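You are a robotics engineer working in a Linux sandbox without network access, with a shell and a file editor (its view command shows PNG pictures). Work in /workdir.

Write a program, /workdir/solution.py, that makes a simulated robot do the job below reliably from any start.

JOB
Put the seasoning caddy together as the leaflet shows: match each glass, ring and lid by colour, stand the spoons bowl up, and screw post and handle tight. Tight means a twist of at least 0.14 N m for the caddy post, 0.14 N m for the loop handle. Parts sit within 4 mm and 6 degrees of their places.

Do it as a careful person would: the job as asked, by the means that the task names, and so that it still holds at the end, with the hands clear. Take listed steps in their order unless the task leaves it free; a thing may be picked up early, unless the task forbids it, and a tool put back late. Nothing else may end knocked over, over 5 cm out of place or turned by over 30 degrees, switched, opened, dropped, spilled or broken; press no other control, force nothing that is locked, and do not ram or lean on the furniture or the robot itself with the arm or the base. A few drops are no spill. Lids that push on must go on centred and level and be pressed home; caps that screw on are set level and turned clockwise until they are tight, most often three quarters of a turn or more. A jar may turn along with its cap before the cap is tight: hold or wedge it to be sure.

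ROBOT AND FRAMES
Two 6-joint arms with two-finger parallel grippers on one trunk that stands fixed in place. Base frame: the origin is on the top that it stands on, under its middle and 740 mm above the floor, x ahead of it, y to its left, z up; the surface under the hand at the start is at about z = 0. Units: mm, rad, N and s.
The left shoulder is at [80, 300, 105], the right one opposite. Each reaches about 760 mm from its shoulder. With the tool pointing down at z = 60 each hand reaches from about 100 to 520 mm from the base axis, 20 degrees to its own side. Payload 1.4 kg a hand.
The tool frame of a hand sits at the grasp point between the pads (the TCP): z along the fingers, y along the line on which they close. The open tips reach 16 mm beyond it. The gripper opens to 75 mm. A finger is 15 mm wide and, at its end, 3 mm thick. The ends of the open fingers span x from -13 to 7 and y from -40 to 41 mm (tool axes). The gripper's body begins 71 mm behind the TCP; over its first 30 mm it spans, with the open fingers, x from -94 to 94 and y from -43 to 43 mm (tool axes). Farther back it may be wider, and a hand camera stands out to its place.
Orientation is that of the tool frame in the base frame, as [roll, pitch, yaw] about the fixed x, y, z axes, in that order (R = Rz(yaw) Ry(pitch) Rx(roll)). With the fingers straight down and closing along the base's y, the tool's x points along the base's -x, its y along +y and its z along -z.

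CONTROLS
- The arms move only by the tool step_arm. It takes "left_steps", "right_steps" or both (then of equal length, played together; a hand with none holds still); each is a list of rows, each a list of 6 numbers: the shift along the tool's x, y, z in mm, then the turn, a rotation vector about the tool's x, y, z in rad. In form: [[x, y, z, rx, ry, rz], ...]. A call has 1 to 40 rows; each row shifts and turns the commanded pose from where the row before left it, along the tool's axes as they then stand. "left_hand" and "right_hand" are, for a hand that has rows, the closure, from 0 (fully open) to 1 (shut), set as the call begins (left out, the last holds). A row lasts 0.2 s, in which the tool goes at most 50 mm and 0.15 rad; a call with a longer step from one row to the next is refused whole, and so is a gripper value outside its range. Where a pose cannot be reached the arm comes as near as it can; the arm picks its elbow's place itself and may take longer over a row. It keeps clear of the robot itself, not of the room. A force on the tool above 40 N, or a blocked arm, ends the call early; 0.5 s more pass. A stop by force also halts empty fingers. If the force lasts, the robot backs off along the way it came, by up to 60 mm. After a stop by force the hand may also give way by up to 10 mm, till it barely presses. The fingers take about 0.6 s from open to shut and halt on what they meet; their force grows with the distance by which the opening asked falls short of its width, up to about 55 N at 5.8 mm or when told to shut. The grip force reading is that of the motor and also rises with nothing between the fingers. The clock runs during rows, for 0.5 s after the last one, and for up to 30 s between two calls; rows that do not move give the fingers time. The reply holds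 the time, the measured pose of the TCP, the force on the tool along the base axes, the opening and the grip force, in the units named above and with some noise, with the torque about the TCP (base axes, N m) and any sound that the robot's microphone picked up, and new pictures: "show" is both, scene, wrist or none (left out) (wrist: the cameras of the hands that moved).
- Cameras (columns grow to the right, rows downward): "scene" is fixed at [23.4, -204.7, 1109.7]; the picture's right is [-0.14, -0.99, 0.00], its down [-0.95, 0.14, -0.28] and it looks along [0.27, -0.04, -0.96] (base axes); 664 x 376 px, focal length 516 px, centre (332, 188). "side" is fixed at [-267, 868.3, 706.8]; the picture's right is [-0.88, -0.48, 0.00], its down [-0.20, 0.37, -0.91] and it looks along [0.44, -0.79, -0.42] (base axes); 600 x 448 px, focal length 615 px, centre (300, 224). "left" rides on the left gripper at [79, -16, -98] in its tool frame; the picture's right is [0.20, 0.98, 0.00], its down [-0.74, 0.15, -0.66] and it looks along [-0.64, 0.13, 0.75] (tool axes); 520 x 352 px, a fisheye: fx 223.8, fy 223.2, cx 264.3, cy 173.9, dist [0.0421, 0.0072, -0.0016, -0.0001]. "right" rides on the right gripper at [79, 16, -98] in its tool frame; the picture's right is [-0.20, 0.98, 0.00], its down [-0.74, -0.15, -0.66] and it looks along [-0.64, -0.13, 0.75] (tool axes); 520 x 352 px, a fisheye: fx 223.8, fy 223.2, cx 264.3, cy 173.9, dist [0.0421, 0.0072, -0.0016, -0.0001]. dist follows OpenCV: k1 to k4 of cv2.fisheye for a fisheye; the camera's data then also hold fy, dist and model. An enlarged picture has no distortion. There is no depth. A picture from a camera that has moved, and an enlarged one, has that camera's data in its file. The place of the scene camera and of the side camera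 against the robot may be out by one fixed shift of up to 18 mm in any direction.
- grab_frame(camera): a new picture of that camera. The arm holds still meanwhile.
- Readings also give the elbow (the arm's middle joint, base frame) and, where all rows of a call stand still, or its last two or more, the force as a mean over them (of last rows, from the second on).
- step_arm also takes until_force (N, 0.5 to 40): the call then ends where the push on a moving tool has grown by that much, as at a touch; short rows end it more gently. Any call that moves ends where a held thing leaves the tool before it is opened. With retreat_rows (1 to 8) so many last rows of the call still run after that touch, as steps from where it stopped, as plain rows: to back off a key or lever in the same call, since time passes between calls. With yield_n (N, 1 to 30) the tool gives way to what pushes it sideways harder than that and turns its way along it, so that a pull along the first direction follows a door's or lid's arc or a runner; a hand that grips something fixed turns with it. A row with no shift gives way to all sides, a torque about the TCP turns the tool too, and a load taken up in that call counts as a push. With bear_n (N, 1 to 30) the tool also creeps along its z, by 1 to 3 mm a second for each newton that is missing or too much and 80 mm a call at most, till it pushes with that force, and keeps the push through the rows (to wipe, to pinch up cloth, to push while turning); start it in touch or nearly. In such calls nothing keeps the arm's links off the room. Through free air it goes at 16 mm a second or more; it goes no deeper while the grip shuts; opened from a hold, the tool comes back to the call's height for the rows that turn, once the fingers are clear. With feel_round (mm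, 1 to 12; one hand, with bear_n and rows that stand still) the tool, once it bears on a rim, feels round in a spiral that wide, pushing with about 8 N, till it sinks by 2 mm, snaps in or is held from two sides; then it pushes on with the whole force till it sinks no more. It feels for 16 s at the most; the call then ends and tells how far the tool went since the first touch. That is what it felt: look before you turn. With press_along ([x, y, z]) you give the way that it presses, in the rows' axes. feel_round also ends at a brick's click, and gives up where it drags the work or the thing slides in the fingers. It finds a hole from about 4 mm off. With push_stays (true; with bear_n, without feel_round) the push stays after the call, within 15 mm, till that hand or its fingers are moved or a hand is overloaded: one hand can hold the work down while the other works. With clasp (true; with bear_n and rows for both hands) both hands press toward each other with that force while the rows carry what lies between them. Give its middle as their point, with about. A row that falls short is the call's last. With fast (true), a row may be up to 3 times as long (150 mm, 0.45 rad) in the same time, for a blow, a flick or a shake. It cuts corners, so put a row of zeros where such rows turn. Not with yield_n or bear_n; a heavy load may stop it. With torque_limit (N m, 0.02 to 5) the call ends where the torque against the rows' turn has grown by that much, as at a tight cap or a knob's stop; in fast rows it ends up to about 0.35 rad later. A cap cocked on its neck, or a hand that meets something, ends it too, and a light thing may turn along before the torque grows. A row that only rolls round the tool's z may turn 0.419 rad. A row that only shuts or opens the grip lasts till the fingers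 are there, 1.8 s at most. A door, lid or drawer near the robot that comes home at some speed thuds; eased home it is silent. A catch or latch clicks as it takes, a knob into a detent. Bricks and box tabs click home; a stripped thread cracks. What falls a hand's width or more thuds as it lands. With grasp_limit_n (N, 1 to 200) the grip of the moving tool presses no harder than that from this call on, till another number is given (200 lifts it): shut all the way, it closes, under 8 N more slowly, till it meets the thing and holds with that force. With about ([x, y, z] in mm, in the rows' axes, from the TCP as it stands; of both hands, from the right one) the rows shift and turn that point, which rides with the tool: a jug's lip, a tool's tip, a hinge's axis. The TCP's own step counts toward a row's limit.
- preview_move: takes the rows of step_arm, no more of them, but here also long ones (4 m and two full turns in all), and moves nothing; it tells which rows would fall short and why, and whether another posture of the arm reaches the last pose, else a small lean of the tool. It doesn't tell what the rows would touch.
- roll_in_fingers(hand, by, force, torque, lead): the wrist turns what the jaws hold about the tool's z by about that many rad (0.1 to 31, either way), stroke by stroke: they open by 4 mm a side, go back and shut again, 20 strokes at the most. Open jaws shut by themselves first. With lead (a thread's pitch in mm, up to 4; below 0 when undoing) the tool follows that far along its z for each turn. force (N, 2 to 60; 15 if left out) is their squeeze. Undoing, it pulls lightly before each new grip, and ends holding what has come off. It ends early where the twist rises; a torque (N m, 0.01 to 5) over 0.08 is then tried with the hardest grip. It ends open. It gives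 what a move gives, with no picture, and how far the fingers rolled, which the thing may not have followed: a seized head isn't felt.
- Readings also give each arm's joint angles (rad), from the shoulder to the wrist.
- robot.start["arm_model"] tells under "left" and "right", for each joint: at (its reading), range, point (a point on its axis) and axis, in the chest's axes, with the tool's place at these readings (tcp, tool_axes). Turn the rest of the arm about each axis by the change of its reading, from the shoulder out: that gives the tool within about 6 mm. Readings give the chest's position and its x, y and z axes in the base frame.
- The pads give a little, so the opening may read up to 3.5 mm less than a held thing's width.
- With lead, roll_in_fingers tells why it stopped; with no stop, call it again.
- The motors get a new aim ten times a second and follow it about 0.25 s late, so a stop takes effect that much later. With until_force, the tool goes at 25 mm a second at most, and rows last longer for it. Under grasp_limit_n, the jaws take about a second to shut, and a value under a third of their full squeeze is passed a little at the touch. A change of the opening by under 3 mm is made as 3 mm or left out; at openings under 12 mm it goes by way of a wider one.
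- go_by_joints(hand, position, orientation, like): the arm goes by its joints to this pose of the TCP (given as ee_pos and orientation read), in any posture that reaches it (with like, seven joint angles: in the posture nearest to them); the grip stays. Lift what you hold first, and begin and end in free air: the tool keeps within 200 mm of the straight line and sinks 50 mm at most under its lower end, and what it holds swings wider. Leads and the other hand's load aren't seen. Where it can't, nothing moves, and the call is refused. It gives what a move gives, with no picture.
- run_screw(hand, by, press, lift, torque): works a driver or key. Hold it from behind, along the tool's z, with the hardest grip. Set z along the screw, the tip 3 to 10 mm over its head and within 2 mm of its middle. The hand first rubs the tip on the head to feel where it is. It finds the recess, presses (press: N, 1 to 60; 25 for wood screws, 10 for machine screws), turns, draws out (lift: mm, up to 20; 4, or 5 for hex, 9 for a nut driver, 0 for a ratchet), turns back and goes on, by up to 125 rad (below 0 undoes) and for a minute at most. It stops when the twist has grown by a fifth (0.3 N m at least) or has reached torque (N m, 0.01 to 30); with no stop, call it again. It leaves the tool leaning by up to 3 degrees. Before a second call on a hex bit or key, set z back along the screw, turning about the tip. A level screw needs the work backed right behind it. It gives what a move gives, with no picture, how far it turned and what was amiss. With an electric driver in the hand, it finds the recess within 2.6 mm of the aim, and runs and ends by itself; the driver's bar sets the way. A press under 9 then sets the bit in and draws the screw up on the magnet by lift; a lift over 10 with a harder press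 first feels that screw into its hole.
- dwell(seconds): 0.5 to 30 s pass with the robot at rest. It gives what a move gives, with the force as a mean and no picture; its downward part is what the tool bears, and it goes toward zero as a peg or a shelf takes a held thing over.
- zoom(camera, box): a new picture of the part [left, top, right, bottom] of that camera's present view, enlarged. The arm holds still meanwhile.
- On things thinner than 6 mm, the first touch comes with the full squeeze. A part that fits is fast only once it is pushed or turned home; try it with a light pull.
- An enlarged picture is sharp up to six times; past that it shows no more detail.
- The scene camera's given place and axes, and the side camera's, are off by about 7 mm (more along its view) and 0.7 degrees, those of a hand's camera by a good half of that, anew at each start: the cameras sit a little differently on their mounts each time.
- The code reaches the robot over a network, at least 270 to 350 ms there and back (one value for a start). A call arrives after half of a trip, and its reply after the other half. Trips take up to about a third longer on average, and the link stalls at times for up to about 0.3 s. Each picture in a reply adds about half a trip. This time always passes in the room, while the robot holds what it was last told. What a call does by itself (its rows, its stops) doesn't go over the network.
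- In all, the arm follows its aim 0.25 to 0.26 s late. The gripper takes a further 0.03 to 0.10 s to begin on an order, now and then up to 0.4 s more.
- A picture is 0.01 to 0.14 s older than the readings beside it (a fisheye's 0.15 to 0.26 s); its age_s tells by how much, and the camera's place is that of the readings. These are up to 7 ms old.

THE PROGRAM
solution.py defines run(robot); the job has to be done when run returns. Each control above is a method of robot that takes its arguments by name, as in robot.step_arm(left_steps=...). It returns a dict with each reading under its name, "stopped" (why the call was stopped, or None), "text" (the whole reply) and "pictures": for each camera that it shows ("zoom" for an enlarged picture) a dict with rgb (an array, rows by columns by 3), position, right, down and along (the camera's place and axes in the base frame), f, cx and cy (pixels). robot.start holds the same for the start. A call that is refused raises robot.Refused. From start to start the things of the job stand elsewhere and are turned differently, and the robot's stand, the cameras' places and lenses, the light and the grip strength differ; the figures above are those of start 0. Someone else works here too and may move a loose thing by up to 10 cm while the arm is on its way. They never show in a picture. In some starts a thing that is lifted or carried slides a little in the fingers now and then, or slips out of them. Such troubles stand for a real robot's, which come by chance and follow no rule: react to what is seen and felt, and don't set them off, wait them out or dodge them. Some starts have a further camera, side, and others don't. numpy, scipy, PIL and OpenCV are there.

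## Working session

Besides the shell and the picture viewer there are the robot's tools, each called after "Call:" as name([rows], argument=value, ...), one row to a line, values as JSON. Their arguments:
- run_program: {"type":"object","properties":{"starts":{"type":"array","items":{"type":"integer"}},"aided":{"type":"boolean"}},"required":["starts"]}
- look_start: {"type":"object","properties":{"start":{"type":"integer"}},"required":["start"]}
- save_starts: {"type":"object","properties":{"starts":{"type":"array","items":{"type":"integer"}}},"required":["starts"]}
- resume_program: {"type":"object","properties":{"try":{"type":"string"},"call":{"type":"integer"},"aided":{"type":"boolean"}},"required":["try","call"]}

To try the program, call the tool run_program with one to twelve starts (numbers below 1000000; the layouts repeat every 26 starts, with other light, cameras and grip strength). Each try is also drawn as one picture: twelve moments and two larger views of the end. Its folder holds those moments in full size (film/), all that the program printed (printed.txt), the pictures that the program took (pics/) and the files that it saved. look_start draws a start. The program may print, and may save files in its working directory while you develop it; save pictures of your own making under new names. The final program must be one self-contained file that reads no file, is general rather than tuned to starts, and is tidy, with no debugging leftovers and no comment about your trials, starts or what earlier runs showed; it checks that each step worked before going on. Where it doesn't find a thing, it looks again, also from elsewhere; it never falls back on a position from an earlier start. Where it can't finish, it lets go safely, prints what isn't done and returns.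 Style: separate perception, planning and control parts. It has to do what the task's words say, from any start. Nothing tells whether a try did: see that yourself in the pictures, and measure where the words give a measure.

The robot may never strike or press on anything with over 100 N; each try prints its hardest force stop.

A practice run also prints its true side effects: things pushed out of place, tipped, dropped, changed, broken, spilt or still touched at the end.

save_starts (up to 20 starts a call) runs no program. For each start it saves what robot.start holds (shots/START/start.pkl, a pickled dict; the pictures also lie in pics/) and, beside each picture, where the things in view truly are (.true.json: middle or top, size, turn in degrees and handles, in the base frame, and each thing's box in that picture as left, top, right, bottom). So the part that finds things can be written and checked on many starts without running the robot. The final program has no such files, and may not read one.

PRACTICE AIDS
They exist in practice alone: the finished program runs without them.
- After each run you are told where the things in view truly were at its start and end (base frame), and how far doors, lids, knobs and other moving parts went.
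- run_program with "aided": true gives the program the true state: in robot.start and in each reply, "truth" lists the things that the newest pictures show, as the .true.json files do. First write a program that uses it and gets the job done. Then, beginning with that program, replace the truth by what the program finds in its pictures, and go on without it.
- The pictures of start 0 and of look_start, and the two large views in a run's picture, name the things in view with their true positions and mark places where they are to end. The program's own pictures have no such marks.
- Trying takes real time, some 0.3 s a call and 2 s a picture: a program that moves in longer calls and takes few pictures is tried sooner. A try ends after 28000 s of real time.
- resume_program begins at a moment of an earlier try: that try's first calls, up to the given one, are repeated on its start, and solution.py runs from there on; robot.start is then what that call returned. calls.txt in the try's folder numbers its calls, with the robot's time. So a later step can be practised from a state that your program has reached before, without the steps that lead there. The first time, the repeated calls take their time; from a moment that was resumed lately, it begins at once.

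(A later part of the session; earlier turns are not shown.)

```bash
cd /workdir && cat src/20*
```

```text
# ======================================================================================
# Models of the parts
# ======================================================================================

# Materials; from STEEL on their colour is too changeable to vouch for an edge.
(TABLE, WOOD, RED, GREEN, YELLOW, WHITE, HOLE, HAND,
 STEEL, CHILLI, SUGAR, VINEGAR, FISH_SAUCE, MIRROR) = MATERIALS = range(14)
GREYS = (WHITE, HOLE, HAND, STEEL, SUGAR, MIRROR)
COLOURS = {"red": RED, "white": WHITE, "green": GREEN, "yellow": YELLOW}
FILLINGS = {RED: CHILLI, WHITE: SUGAR, GREEN: VINEGAR, YELLOW: FISH_SAUCE}


class Lathe:
    """A solid of revolution. The profile runs up the outside and holds (radius, height,
    material up to the next point); frame places the solid's axes in the part."""

    def __init__(self, profile, frame=np.eye(4), squash=1.0):
        self.rigid = frame
        self.frame = frame @ np.diag([1.0, squash, 1.0, 1.0])
        self.to_own = inverse(self.frame)
        corners = np.array([point[:2] for point in profile], float)
        self.start, self.end = corners[:-1], corners[1:]
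        self.materials = np.array([point[2] for point in profile[:-1]])
        self.low, self.high = np.minimum(self.start, self.end), np.maximum(self.start, self.end)

    def cast(self, eye, rays):
        """Where each ray first meets the solid, in ray lengths, and the material there."""
        x, y, z = apply(self.to_own, eye)
        dx, dy, dz = (rays @ self.to_own[:3, :3].T).T[:, :, None]
        widening, rise = (self.end - self.start).T
        flat = np.abs(rise) < 1e-6
        slope = widening / np.where(flat, 1.0, rise)
        radius = self.start[:, 0] + slope * (z - self.start[:, 1])
        a = dx**2 + dy**2 - (slope * dz)**2
        b = dx * x + dy * y - radius * slope * dz
        with np.errstate(all="ignore"):
            root = np.sqrt(b**2 - a * (x**2 + y**2 - radius**2))
            depth = (self.start[:, 1] - z) / dz
            reach = np.hypot(x + depth * dx, y + depth * dy)
            hit = flat & (depth > 0) & (reach >= self.low[:, 0]) & (reach <= self.high[:, 0])
            depth = np.where(hit, depth, np.inf)
            for other in ((-b - root) / a, (-b + root) / a):
                height = z + other * dz
                hit = ~flat & (other > 0) & (height >= self.low[:, 1]) & (height <= self.high[:, 1])
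                depth = np.where(hit & (other < depth), other, depth)
        return depth.min(axis=1), self.materials[depth.argmin(axis=1)]

    def outline(self, eye, spacing):
        """Points and tangents of the lines that may show as edges from the eye."""
        eye = apply(self.to_own, eye)
        widening, rise = (self.end - self.start).T
        points, tangents = [], []
        for k, (radius, height) in enumerate(self.start):
            if radius > 0:
                angle = np.linspace(0, 2 * math.pi, max(12, int(6.3 * radius / spacing)), False)
                cos, sin = np.cos(angle), np.sin(angle)
                facing = [rise[n] * (eye[0] * cos + eye[1] * sin - radius)
                          > widening[n] * (eye[2] - height) for n in (k - 1, k)]
                border = self.materials[k - 1] != self.materials[k]
                shows = (facing[0] != facing[1]) | (border & facing[0])
                points.append(np.c_[radius * cos, radius * sin, height + 0 * cos][shows])
                tangents.append(np.c_[-sin, cos, 0 * cos][shows])
            if abs(rise[k]) > 1e-6:
                slope = widening[k] / rise[k]
                cosine = (radius + slope * (eye[2] - height)) / (norm(eye[:2]) + 1e-9)
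                count = round(abs(rise[k]) / spacing) if abs(cosine) < 1 else 0
                for side in (-1, 1) if count else ():
                    angle = math.atan2(eye[1], eye[0]) + side * math.acos(cosine)
                    out = np.array([math.cos(angle), math.sin(angle), 0.0])
                    along = slope * out + [0, 0, 1]
                    points.append(radius * out + [0, 0, height]
                                  + np.outer((np.arange(count) + 0.5) / count * rise[k], along))
                    tangents.append(np.tile(along, (count, 1)))
        return apply(self.frame, np.vstack(points)), np.vstack(tangents) @ self.frame[:3, :3].T

    def surface(self):
        """Points spread over the surface, and their materials."""
        points, materials = [], []
        for start, end, material in zip(self.start, self.end, self.materials):
            count = math.ceil(norm(end - start) / 12)
            for share in (np.arange(count) + 0.5) / count:
                radius, height = start + share * (end - start)
                angle = np.linspace(0, 2 * math.pi, int(np.clip(radius / 1.8, 3, 16)), False)
                points += [(radius * math.cos(a), radius * math.sin(a), height) for a in angle]
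                materials += [material] * len(angle)
        return apply(self.frame, points), np.array(materials)

    def distance(self, points):
        """Distance to the solid, taken as a stack of full discs."""
        own = apply(inverse(self.rigid), points)
        radius, height = norm(own[:, :2])[:, None], own[:, 2:]
        walls = self.end[:, 1] > self.start[:, 1]
        out = radius - self.high[walls, 0]
        beyond = np.maximum(self.low[walls, 1] - height, height - self.high[walls, 1])
        return np.where((out > 0) & (beyond > 0), np.hypot(out, beyond),
                        np.maximum(out, beyond)).min(axis=1)


class Block:
    """A convex solid of one material, given by its corners."""

    def __init__(self, corners, material):
        self.corners, self.material = np.array(corners, float), material
        hull = ConvexHull(self.corners)
        self.planes, self.faces = hull.equations, hull.simplices
        self.creases = [(face, other, *np.intersect1d(self.faces[face], self.faces[other]))
                        for face, others in enumerate(hull.neighbors)
                        for other in others if other > face]

    def cast(self, eye, rays):
        closing = rays @ self.planes[:, :3].T
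        with np.errstate(all="ignore"):
            depth = -(self.planes @ np.r_[eye, 1]) / closing
        enter = np.where(closing < 0, depth, 0).max(axis=1)
        leave = np.where(closing > 0, depth, np.inf).min(axis=1)
        return np.where(enter < leave, enter, np.inf), np.full(len(rays), self.material)

    def outline(self, eye, spacing):
        facing = self.planes @ np.r_[eye, 1] > 0
        points, tangents = [np.empty((0, 3))], [np.empty((0, 3))]
        for face, other, first, last in self.creases:
            if facing[face] != facing[other]:
                along = self.corners[last] - self.corners[first]
                count = math.ceil(norm(along) / spacing)
                points.append(self.corners[first]
                              + np.outer((np.arange(count) + 0.5) / count, along))
                tangents.append(np.tile(unit(along), (count, 1)))
        return np.vstack(points), np.vstack(tangents)

    def surface(self):
        shares = np.array([(a, b, 9 - a - b) for a in (1, 4, 7) for b in (1, 4, 7) if a + b < 9])
        points = (shares / 9 @ self.corners[self.faces]).reshape(-1, 3)
        return points, np.full(len(points), self.material)

    def distance(self, points):
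        return (points @ self.planes[:, :3].T + self.planes[:, 3]).max(axis=1)


class Shape:
    """A rigid part made of several solids."""

    def __init__(self, *solids):
        self.solids = solids
        self.surfaces = [solid.surface() for solid in solids]
        self.points, self.materials = (np.concatenate(column) for column in zip(*self.surfaces))
        extent = np.vstack([self.points] + [s.corners for s in solids if isinstance(s, Block)])
        self.centre = (extent.min(axis=0) + extent.max(axis=0)) / 2
        self.radius = norm(extent - self.centre).max() + 3

    def cast(self, eye, rays):
        depth, material = np.full(len(rays), np.inf), np.full(len(rays), TABLE)
        near = np.flatnonzero(norm(np.cross(unit(rays), self.centre - eye)) < self.radius)
        for solid in self.solids if len(near) else ():
            own_depth, own_material = solid.cast(eye, rays[near])
            closer = own_depth < depth[near]
            depth[near[closer]], material[near[closer]] = own_depth[closer], own_material[closer]
        return depth, material

    def outline(self, eye, spacing):
        lines = [solid.outline(eye, spacing) for solid in self.solids]
        return (np.vstack(column) for column in zip(*lines))

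    def distance(self, points):
        return np.min([solid.distance(points) for solid in self.solids], axis=0)


def box(length, width, height, material):
    return Block(list(itertools.product((-length / 2, length / 2), (-width / 2, width / 2),
                                        (0, height))), material)


def ring_solid(colour, place):
    corners = [(28.6, 24), (33, 24), (33, 36), (30.3, 36), (28.6, 34.3), (28.6, 24)]
    return Lathe([(*corner, colour) for corner in corners], shift(*place))


def tube_solid(place):
    return Lathe([(0, 0, MIRROR), (10.5, 0, MIRROR), (10.5, 38, WHITE), (6.5, 38, WHITE),
                  (5, 36.3, HOLE), (5, 3, HOLE), (0, 3, HOLE)], shift(*place))


def glass_shape(colour):
    filling = FILLINGS[colour]
    return Shape(Lathe([(0, 8.2, filling), (22.4, 8.2, filling), (24.4, 57, filling),
                        (0, 57, filling)]),
                 Lathe([(26.9, 59.2, colour), (27.3, 59.2, colour), (27.3, 73.8, colour),
                        (26.9, 73.8, colour), (26.9, 59.2, colour)]))


def lid_shape(colour):
    corners = [(0, 0), (23, 0), (23, 7), (28.5, 7), (28.5, 10), (9.5, 16), (9.5, 27), (7.5, 29),
               (0, 29)]
    return Shape(Lathe([(*corner, colour) for corner in corners]))


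def fingers_shape(opening):
    """Both fingers in tool axes, as slices that are each convex."""
    solids = []
    for side in (-1, 1):
        sections = [[(x, side * (opening / 2 + y), z)
                     for x, y in ((near, 0), (far, 0), (far, thin), (near, thick))]
                    for z, near, far, thick, thin in FINGER]
        solids += [Block(lower + upper, HAND) for lower, upper in zip(sections, sections[1:])]
    return Shape(*solids)


def arm_shapes(hand, tool):
    """The links of an arm, roughly, in the base frame."""
    kinematics, cube = KINEMATICS[hand], np.array(list(itertools.product((-36, 36), repeat=3)))
    joints = [link[:3, 3] for link in kinematics.links(kinematics.joints(tool))[1:5]]
    ends = [kinematics.base * [1, 1, 0], *joints, *apply(tool, [(-30, 0, -30), (70, 0, -100)])]
    return [Shape(Block(np.vstack([a + cube, b + cube]), HAND)) for a, b in zip(ends, ends[1:])]


# Cross-sections of a finger: z, x of its camera side and far side, thickness at these two.
FINGER = ((16, 6.5, -6.4, 2.8, 2), (-8, 6.5, -23.6, 7, 2), (-34, 6.5, -42.5, 16.6, 2.5),
          (-56, 6.5, -92, 25, 8))
GRIP_POINT = np.array([1.0, 0.0, 13.0])
PALM = Shape(Block(list(itertools.product((-94, 8), (-62, 62), (-90, -54))), HAND))

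FOOT_TOP, STUD_TOP, HUB_TOP, TUBE_TOP, RING_TOP = 16.0, 80.0, 52.0, 38.0, 36.0
GLASS_TOP, PLUG_DEPTH, POST_SHOULDER, POST_TOP, LOOP_CENTRE = 76.0, 7.0, 52.0, 64.0, 47.0
STAND_TOP, STAND_PLACE, RACK_TOP, RACK_FLOOR, TUBE_FLOOR = 12.0, 47.5, 32.0, 5.0, 3.0
RINGS = {"red": (33, 33), "white": (33, -33), "green": (-33, 33), "yellow": (-33, -33)}
TUBES = ((64, 0), (0, 64), (0, -64), (-64, 0))
RACK_HOLES, THREAD_PITCH, THREAD_START = (-90, -30, 30, 90), 1.25, 5.0

FOOT = Shape(Lathe([(0, 0, WOOD), (86.8, 0, WOOD), (86.8, 13.6, WOOD), (84.3, FOOT_TOP, WOOD),
                    (3.9, FOOT_TOP, MIRROR), (3.9, 68, STEEL), (3.9, 79, STEEL),
                    (3, STUD_TOP, STEEL), (0, STUD_TOP, STEEL)]))
FRAME = Shape(*(ring_solid(COLOURS[colour], place) for colour, place in RINGS.items()),
              *(tube_solid(place) for place in TUBES),
              Lathe([(4.4, 0, MIRROR), (13.5, 0, MIRROR), (13.5, HUB_TOP, WHITE),
                     (4.4, HUB_TOP, HOLE), (4.4, 0, HOLE)]))
POST = Shape(Lathe([(0, 0, MIRROR), (10.85, 0, MIRROR), (10.85, 49.5, MIRROR),
                    (9.3, POST_SHOULDER, STEEL), (3.9, POST_SHOULDER, MIRROR), (3.9, 63, MIRROR),
                    (3, POST_TOP, STEEL), (0, POST_TOP, STEEL)]))
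HANDLE = Shape(Lathe([(0, 0, MIRROR), (10.9, 0, MIRROR), (10.9, 14, STEEL), (6.9, 21, STEEL),
                      (0, 21, STEEL)]),
               Lathe([(24.4 + 4.5 * math.cos(a), 4.5 * math.sin(a), STEEL)
                      for a in np.linspace(0, 2 * math.pi, 17)],
                     shift(z=LOOP_CENTRE) @ turn("x", math.pi / 2), squash=1.02))
SPOON = Shape(Lathe([(0, 0, WOOD), (4.35, 0, WOOD), (4.35, 69, WOOD), (2, 70, MIRROR),
                     (2, 85, MIRROR), (0, 85, MIRROR)]),
              Lathe([(11 * math.sin(a), 99.3 - 15.8 * math.cos(a), MIRROR)
                     for a in np.linspace(0, math.pi, 13)], squash=0.26))
STAND = Shape(box(178, 75, STAND_TOP, WOOD),
              *(Lathe([(0, 0, WOOD), (3.3, 0, WOOD), (3.3, 10, WOOD), (0, 10, WOOD)], shift(x, 0, STAND_TOP))
                for x in (-STAND_PLACE, STAND_PLACE)))
RACK = Shape(box(234, 60, RACK_TOP, WOOD))
LEAFLET = Shape(Block([(x + back, y, z) for x, z in ((0, 0), (147, 266)) for y in (-209, 209)
                       for back in (0, 3)], WHITE))
```

```bash
cd /workdir && cat src/30*
```

```text
# ======================================================================================
# Perception: pictures, and models fitted to their edges
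# ======================================================================================

def soft(value, width):
    """Smooth step from 0 to 1 where the value passes zero."""
    return 0.5 + 0.5 * np.tanh(value / (2 * width))


def sample(image, pixels):
    pixels = np.asarray(pixels, np.float32) - 0.5
    return cv2.remap(image, pixels, None, cv2.INTER_LINEAR, borderMode=cv2.BORDER_REPLICATE)


def colour_tones(rgb):
    """Redness, blueness and brightness, each as a logarithm."""
    red, green, blue = cv2.split(np.log(rgb + np.float32(8)))
    return np.dstack([red - green, blue - green, green])


def table_tone(rgb, otherwise=(-0.28, 0.0, 4.85)):
    """Colour tone of the blue-green table, which serves as the picture's white balance."""
    tones = colour_tones(rgb[::3, ::3].astype(np.float32)).reshape(-1, 3)
    table = tones[(tones[:, 0] < -0.12) & (tones[:, 0] > -0.6) & (np.abs(tones[:, 1]) < 0.17)]
    return np.median(table, axis=0) if len(table) > 0.06 * len(tones) else np.array(otherwise)


def material_maps(rgb, table):
    """For each material, how well each pixel's colour fits it."""
    red, blue, bright = cv2.split((colour_tones(rgb) - table).astype(np.float32))
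    maps = np.zeros((len(MATERIALS),) + red.shape, np.float32)
    grey = soft(red - 0.12, 0.03) * soft(0.44 - red, 0.04) * soft(0.16 - np.abs(blue), 0.04)
    maps[TABLE] = soft(0.13 - np.abs(red), 0.03) * soft(0.15 - np.abs(blue), 0.04)
    maps[WOOD] = (soft(red - 0.33, 0.04) * soft(1.05 - red, 0.06) * soft(-blue - 0.1, 0.03)
                  * soft(blue + 0.58, 0.05))
    maps[RED] = soft(red - 0.7, 0.1) * soft(blue + 0.2, 0.05)
    maps[GREEN] = soft(0.05 - red, 0.05) * soft(-blue - 0.22, 0.05)
    maps[YELLOW] = soft(red - 0.2, 0.05) * soft(-blue - 0.55, 0.07) * soft(0.8 - red, 0.06)
    maps[WHITE] = maps[STEEL] = maps[SUGAR] = grey * soft(bright - 0.12, 0.07)
    maps[CHILLI] = soft(red - 0.55, 0.05) * soft(-blue - 0.31, 0.03) * soft(-bright - 0.15, 0.07)
    maps[VINEGAR] = soft(0.33 - red, 0.04) * soft(red + 0.15, 0.06) * soft(-blue - 0.2, 0.04)
    maps[FISH_SAUCE] = (soft(red - 0.34, 0.02) * soft(1.0 - red, 0.06) * soft(blue + 0.31, 0.03)
                        * soft(-bright, 0.07))
    maps[HOLE] = soft(-bright - 0.75, 0.1)
    maps[HAND] = grey * soft(-bright, 0.07)
    return maps


class Lens:
    """Pinhole or fisheye projection from camera axes to pixels."""

    def __init__(self, focal, centre, size, distortion=None):
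        self.focal, self.centre = np.array(focal, float), np.array(centre, float)
        self.size, self.distortion = np.array(size), distortion

    @classmethod
    def of(cls, picture):
        return cls((picture["f"], picture.get("fy", picture["f"])), (picture["cx"], picture["cy"]),
                   picture["rgb"].shape[1::-1], picture.get("dist"))

    def project(self, points):
        if self.distortion is None:
            return points[..., :2] / np.maximum(points[..., 2:], 1e-3) * self.focal + self.centre
        across = norm(points[..., :2]) + 1e-9
        angle = np.arctan2(across, points[..., 2])
        bent = angle * np.polyval([*self.distortion[::-1], 1], angle**2)
        return points[..., :2] * (bent / across)[..., None] * self.focal + self.centre

    def shows(self, pixels, border=3):
        return ((pixels > border) & (pixels < self.size - border)).all(axis=-1)


class View:
    """A picture, prepared for finding edges between materials. settled holds whatever has been
    brought up to date with it."""

    def __init__(self, rgb, lens, table):
        self.rgb, self.lens, self.table, self.settled = rgb, lens, table, set()
        self.smooth = cv2.GaussianBlur(rgb.astype(np.float32), (0, 0), 0.8)
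        self.stack = np.vstack(material_maps(self.smooth, table))

    def reduced(self, factor):
        if factor == 1:
            return self
        rgb = cv2.resize(self.rgb, None, fx=1 / factor, fy=1 / factor, interpolation=cv2.INTER_AREA)
        lens = Lens(self.lens.focal / factor, self.lens.centre / factor, rgb.shape[1::-1],
                    self.lens.distortion)
        return View(rgb, lens, self.table)

    @property
    def maps(self):
        return self.stack.reshape(len(MATERIALS), *self.rgb.shape[:2])

    def _cover(self, mask, points):
        """Clears a mask within the outline of points in camera axes."""
        if len(points) > 2 and points[:, 2].min() > 20:
            cv2.fillConvexPoly(mask, cv2.convexHull(self.lens.project(points).astype(np.int32)), 0)

    def without(self, scene, clutter=0.0):
        """A copy for seeking, blind to the clutter and to these (shape, pose in camera axes) pairs.
        It takes for possible metal all that is not table and, on those things, all unexpected grey."""
        free, coloured = np.ones((2, *self.rgb.shape[:2]), np.float32) - clutter
        for shape, pose in scene:
            self._cover(free, apply(pose, shape.points * 1.1 - shape.centre * 0.1))
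            for points, materials in shape.surfaces:
                grey = points[np.isin(materials, GREYS)]
                self._cover(coloured, apply(pose, grey))
        maps = self.maps * free
        grey = (self.maps[WHITE] + self.maps[HAND]) * cv2.erode(coloured, np.ones((9, 9)))
        maps[MIRROR] = maps[STEEL] = np.maximum(free - maps[TABLE], grey * (1 - free))
        view = copy.copy(self)
        view.stack = np.vstack(maps)
        return view

    def likeness(self, materials, pixels):
        """How much the pixels (one row for each material given) look like that material."""
        pixels = np.clip(pixels, 1, self.lens.size - 1)
        pixels[..., 1] += materials[:, None] * self.lens.size[1]
        return sample(self.stack, pixels)

    def evidence(self, edges, pixels, reach):
        """Colour contrast across the edges at the pixels (a row for each edge), and the
        agreement, from 0 to 1, of the colours on its two sides with the model."""
        normal = edges.normals[:, None].astype(np.float32)
        pixels = pixels.astype(np.float32)
        contrast = norm(sample(self.smooth, pixels + reach * normal)
                        - sample(self.smooth, pixels - reach * normal))
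        before, after = pixels - 2.5 * normal, pixels + 2.5 * normal
        inner = self.likeness(edges.inner, before) * (1 - self.likeness(edges.inner, after))
        outer = self.likeness(edges.outer, after) * (1 - self.likeness(edges.outer, before))
        vague = ((edges.inner >= STEEL) | (edges.inner == edges.outer))[:, None]
        trust = np.where(vague | (edges.outer != TABLE)[:, None], 0.7, 0.25)
        agreement = np.maximum(np.maximum(inner, trust * outer), np.where(vague, 0.3, 0.03))
        return contrast, agreement * self.lens.shows(pixels)


def paste_tile(mosaic, lens, picture):
    """Draws an enlarged picture into a mosaic of the same camera, at the mosaic's brightness."""
    own = Lens.of(picture)
    scale = lens.focal / own.focal
    matrix = np.c_[np.diag(scale), lens.centre - 0.5 - scale * (own.centre - 0.5)]
    size = tuple(int(side) for side in lens.size)
    tile = cv2.warpAffine(picture["rgb"], matrix, size, borderMode=cv2.BORDER_REPLICATE)
    inside = cv2.warpAffine(np.ones(own.size[::-1], np.float32), matrix, size) > 0.99
    gain = np.median(mosaic[inside]) / max(np.median(tile[inside]), 1)
    mosaic[inside] = np.clip(tile[inside] * gain, 0, 255)


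@dataclass
class Edges:
    """Points on a part's visible edges, with the materials on their two sides."""
    points: np.ndarray
    pixels: np.ndarray
    normals: np.ndarray
    inner: np.ndarray
    outer: np.ndarray


def cast_rays(scene, rays):
    """Nearest hit of camera rays on (shape, pose in camera axes) pairs."""
    depth, material = np.full(len(rays), np.inf), np.full(len(rays), TABLE)
    for shape, pose in scene:
        own_depth, own_material = shape.cast(-pose[:3, 3] @ pose[:3, :3], rays @ pose[:3, :3])
        material = np.where(own_depth < depth, own_material, material)
        depth = np.minimum(depth, own_depth)
    return depth, material


def visible_edges(lens, shape, pose, scene, spacing=4.0):
    """The edges that a part at this pose (camera axes) shows among the other things."""
    pixel_size = norm(apply(pose, shape.centre)) / lens.focal[0]
    points, tangents = shape.outline(inverse(pose)[:3, 3], spacing * pixel_size)
    rays = apply(pose, points)
    inside = lens.shows(lens.project(rays)) & (rays[:, 2] > 0)
    points, rays, tangents = points[inside], rays[inside], tangents[inside] @ pose[:3, :3].T
    aside = unit(np.cross(tangents, rays)) * norm(rays)[:, None] / lens.focal[0]
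    level = 1 - 0.7 / norm(rays)
    (depth_a, material_a), (depth_b, material_b) = (
        cast_rays([(shape, pose)], rays + sign * aside) for sign in (1, -1))
    flip = depth_a < depth_b
    aside[flip] *= -1
    inner, outer = np.where(flip, material_a, material_b), np.where(flip, material_b, material_a)
    far = np.maximum(depth_a, depth_b)
    keep = np.flatnonzero((far > level) & (inner != outer))
    behind, background = cast_rays(scene, rays[keep] + 2 * aside[keep])
    outer[keep] = np.where(behind < far[keep], background, outer[keep])
    covered = np.minimum(behind, cast_rays(scene, rays[keep] - 2 * aside[keep])[0])
    keep = keep[covered > level[keep] - 3 / norm(rays[keep])]
    pixels = lens.project(rays[keep])
    normals = unit(lens.project(rays[keep] + 0.01 * tangents[keep]) - pixels) @ [[0, -1], [1, 0]]
    normals *= np.sign(((lens.project(rays[keep] + aside[keep]) - pixels) * normals).sum(1))[:, None]
    return Edges(points[keep], pixels, normals, inner[keep], outer[keep])


def edge_motion(lens, edges, pose):
    """How far each edge moves along its normal for a small step of the part."""
    moved = lens.project(apply(pose @ twist(np.eye(6) * 1e-4), edges.points))
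    return ((moved - edges.pixels) * edges.normals).sum(axis=-1).T / 1e-4


@dataclass
class Fit:
    """What one picture says of a part's pose in camera axes.

    quality is the share of the model's edges that were found. information and pull describe
    the measurement alone, as a Gaussian over steps from the fitted pose."""
    pose: np.ndarray
    quality: float = 0.0
    information: np.ndarray = None
    pull: np.ndarray = None


def rough_fit(view, shape, pose, covariance, scene):
    """Tries many poses drawn from the expected spread and closes in on the best one."""
    random = np.random.default_rng(0)
    root = np.linalg.cholesky(covariance)
    best = np.zeros((1, 6))
    for count, spread in ((5000, 1.5), (2000, 0.35), (1000, 0.12)):
        centre = pose @ twist(root @ best[0])
        edges = visible_edges(view.lens, shape, centre, scene, spacing=3.0)
        if len(edges.points) < 8:
            return centre
        few = random.permutation(len(edges.points))[:110]
        edges = Edges(*(column[few] for column in vars(edges).values()))
        draws = best[random.integers(len(best), size=count)] + spread * random.normal(size=(count, 6))
        draws[:len(best)] = best
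        pixels = view.lens.project(apply(pose @ twist(draws @ root.T), edges.points))
        contrast, agreement = view.evidence(edges, pixels.swapaxes(0, 1), 1.5)
        score = (agreement * contrast / (contrast + 25)).mean(axis=0)
        best = draws[np.argsort(0.01 * score.max() * (draws**2).sum(axis=1) - score)[:12]]
    return pose @ twist(root @ best[0])


def match_edges(view, edges, tolerance):
    """Offset along its normal to the picture edge that suits each model edge, and its weight."""
    offsets = np.arange(-2.5 * tolerance - 1, 2.5 * tolerance + 1.01, 0.5)
    pixels = edges.pixels[:, None] + edges.normals[:, None] * offsets[:, None]
    contrast, agreement = view.evidence(edges, pixels, 0.5)
    before, here, after = contrast[:, :-2], contrast[:, 1:-1], contrast[:, 2:]
    peak = (here >= before) & (here > after)
    exact = offsets[1:-1] + 0.25 * peak * (before - after) / np.minimum(
        before - 2 * here + after, -1e-6)
    weight = peak * agreement[:, 1:-1] * here / (here + 12) * np.exp(-0.5 * (exact / tolerance)**2)
    rows, best = np.arange(len(weight)), weight.argmax(axis=1)
    return exact[rows, best], weight[rows, best]


def fit_shape(view, shape, expected, covariance, scene):
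    """Fits a part's model to the picture, near its expected pose (camera axes).

    A seventh unknown swells the outline evenly, so that blur does not pass for nearness."""
    edges = visible_edges(view.lens, shape, expected, scene)
    if len(edges.points) < 12:
        return Fit(expected)
    motion = edge_motion(view.lens, edges, expected)
    spread = math.sqrt(np.einsum("ij,jk,ik->i", motion, covariance, motion).max())
    pose, tolerance = expected, max(2.0, 1.5 * spread)
    if spread > 3:
        size = shape.radius * view.lens.focal[0] / norm(apply(expected, shape.centre))
        factor = int(np.clip(min(size / 45, spread / 4), 1, 4))
        pose = rough_fit(view.reduced(factor), shape, expected, covariance, scene)
        tolerance = 2.0 + 1.5 * factor
    prior = np.zeros((7, 7))
    prior[:6, :6], prior[6, 6] = np.linalg.inv(covariance), 1 / 0.35**2
    for tolerance in np.geomspace(tolerance, 1.3, 3 + int(tolerance / 2.5)):
        edges = visible_edges(view.lens, shape, pose, scene)
        if len(edges.points) < 12:
            return Fit(expected)
        offsets, weights = match_edges(view, edges, tolerance)
        motion = np.c_[edge_motion(view.lens, edges, pose), np.ones(len(offsets))]
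        noise = (0.25 * tolerance)**2 * max(1.0, weights.sum() / 25)
        strayed, step = np.r_[step_between(expected, pose), 0], np.zeros(7)
        for _ in range(6):
            misfit = offsets - motion @ step
            weighted = motion.T * weights / (1 + (misfit / (0.4 * tolerance))**2) / noise
            step = np.linalg.solve(weighted @ motion + prior, weighted @ offsets - prior @ strayed)
        pose = pose @ twist(step[:6])
    needed = np.where((edges.inner >= STEEL) | (edges.inner == edges.outer), 0.06, 0.1)
    quality = np.mean((weights > needed) & (np.abs(misfit) < 1.0))
    joint = weighted @ motion
    information = joint[:6, :6] - np.outer(joint[6, :6], joint[6, :6]) / (joint[6, 6] + prior[6, 6])
    return Fit(pose, quality, information, weighted[:6] @ (offsets - motion @ step))


def colour_agreement(view, shape, pose, scene):
    """How well the colours in the picture suit a part at this pose (camera axes), 0 to 1."""
    rays = apply(pose, shape.points)
    pixels = view.lens.project(rays)
    depth, materials = cast_rays([(shape, pose)], rays)
    seen = view.lens.shows(pixels) & (depth < cast_rays(scene, rays)[0]) & (materials != HOLE)
    return view.likeness(materials[seen], pixels[seen, None]).mean() if seen.any() else 0.0


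def background_agreement(view, shape, pose, scene):
    """The share of a part's outline beside which the expected background shows, 0 to 1."""
    edges = visible_edges(view.lens, shape, pose, scene)
    plain = (edges.outer < WHITE) & ~np.isin(edges.outer, shape.materials)
    beside = edges.pixels + 8 * view.lens.focal[0] / norm(pose[:3, 3]) * edges.normals
    return view.likeness(edges.outer[plain], beside[plain, None]).mean() if plain.sum() > 12 else 0.0


def ground_heights(supports, places):
    """Height of the topmost support, a (shape, pose) pair, or else of the table at each place."""
    sky = 1e5
    depth = cast_rays([(shape, shift(z=-sky) @ pose) for shape, pose in supports],
                      places * [1, 1, 0] - [0, 0, sky])[0]
    return np.where(np.isfinite(depth), (1 - depth) * sky, 0.0)


def grid(x_range, y_range, stride):
    return np.mgrid[slice(*x_range, stride), slice(*y_range, stride), 0:1].reshape(3, -1).T


def colour_scores(view, camera, shape, rests, places):
    """How much better a part's colours suit it than its surroundings, for each rest pose (rows)
    moved to each place (columns)."""
    known = np.flatnonzero(shape.materials != HOLE)
    known = known[np.unique(np.round(shape.points[known] / 6), axis=0, return_index=True)[1]]
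    known = known[np.resize(np.random.default_rng(0).permutation(len(known)), 48)]
    to_camera, scores = inverse(camera), []
    offsets = np.array_split((places @ to_camera[:3, :3].T).astype(np.float32), len(places) // 20000 + 1)

    def likeness(points):
        points = apply(to_camera, points).astype(np.float32)[:, None]
        return np.concatenate([view.likeness(shape.materials[known], view.lens.project(points + part))
                               .mean(axis=0) for part in offsets])

    for rest in rests:
        core, centre = apply(rest, shape.points[known]), apply(rest, shape.centre)
        outward = unit((core - centre) * [1, 1, 0])
        extent = ((apply(rest, shape.points) - centre) @ outward.T).max(axis=0)
        halo = core + outward * (extent + 14 - ((core - centre) * outward).sum(axis=1))[:, None]
        scores.append(likeness(core) - 0.8 * likeness(halo))
    return np.array(scores)


def colour_candidates(view, camera, shape, rests, area, supports):
    """Poses at which the colours suit a part that rests in one of these ways on the table or on
    the supports, the likeliest first. The area is given by its ranges in x and y."""
    places = grid(*area, float(np.clip(shape.radius / 8, 4, 16)))
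    places[:, 2] = ground_heights(supports, places)
    places = places[view.lens.shows(view.lens.project(apply(inverse(camera), places)))]
    score = colour_scores(view, camera, shape, rests, places).max(axis=0) if len(places) else np.zeros(1)
    while score.max() > 0.04:
        nearby = places[score.argmax()] + grid((-12, 13), (-12, 13), 2.0)
        fine = colour_scores(view, camera, shape, rests, nearby)
        rest, place = np.unravel_index(fine.argmax(), fine.shape)
        yield shift(*nearby[place]) @ rests[rest]
        score[norm(places - places[score.argmax()]) < max(25.0, 0.5 * shape.radius)] = 0
```

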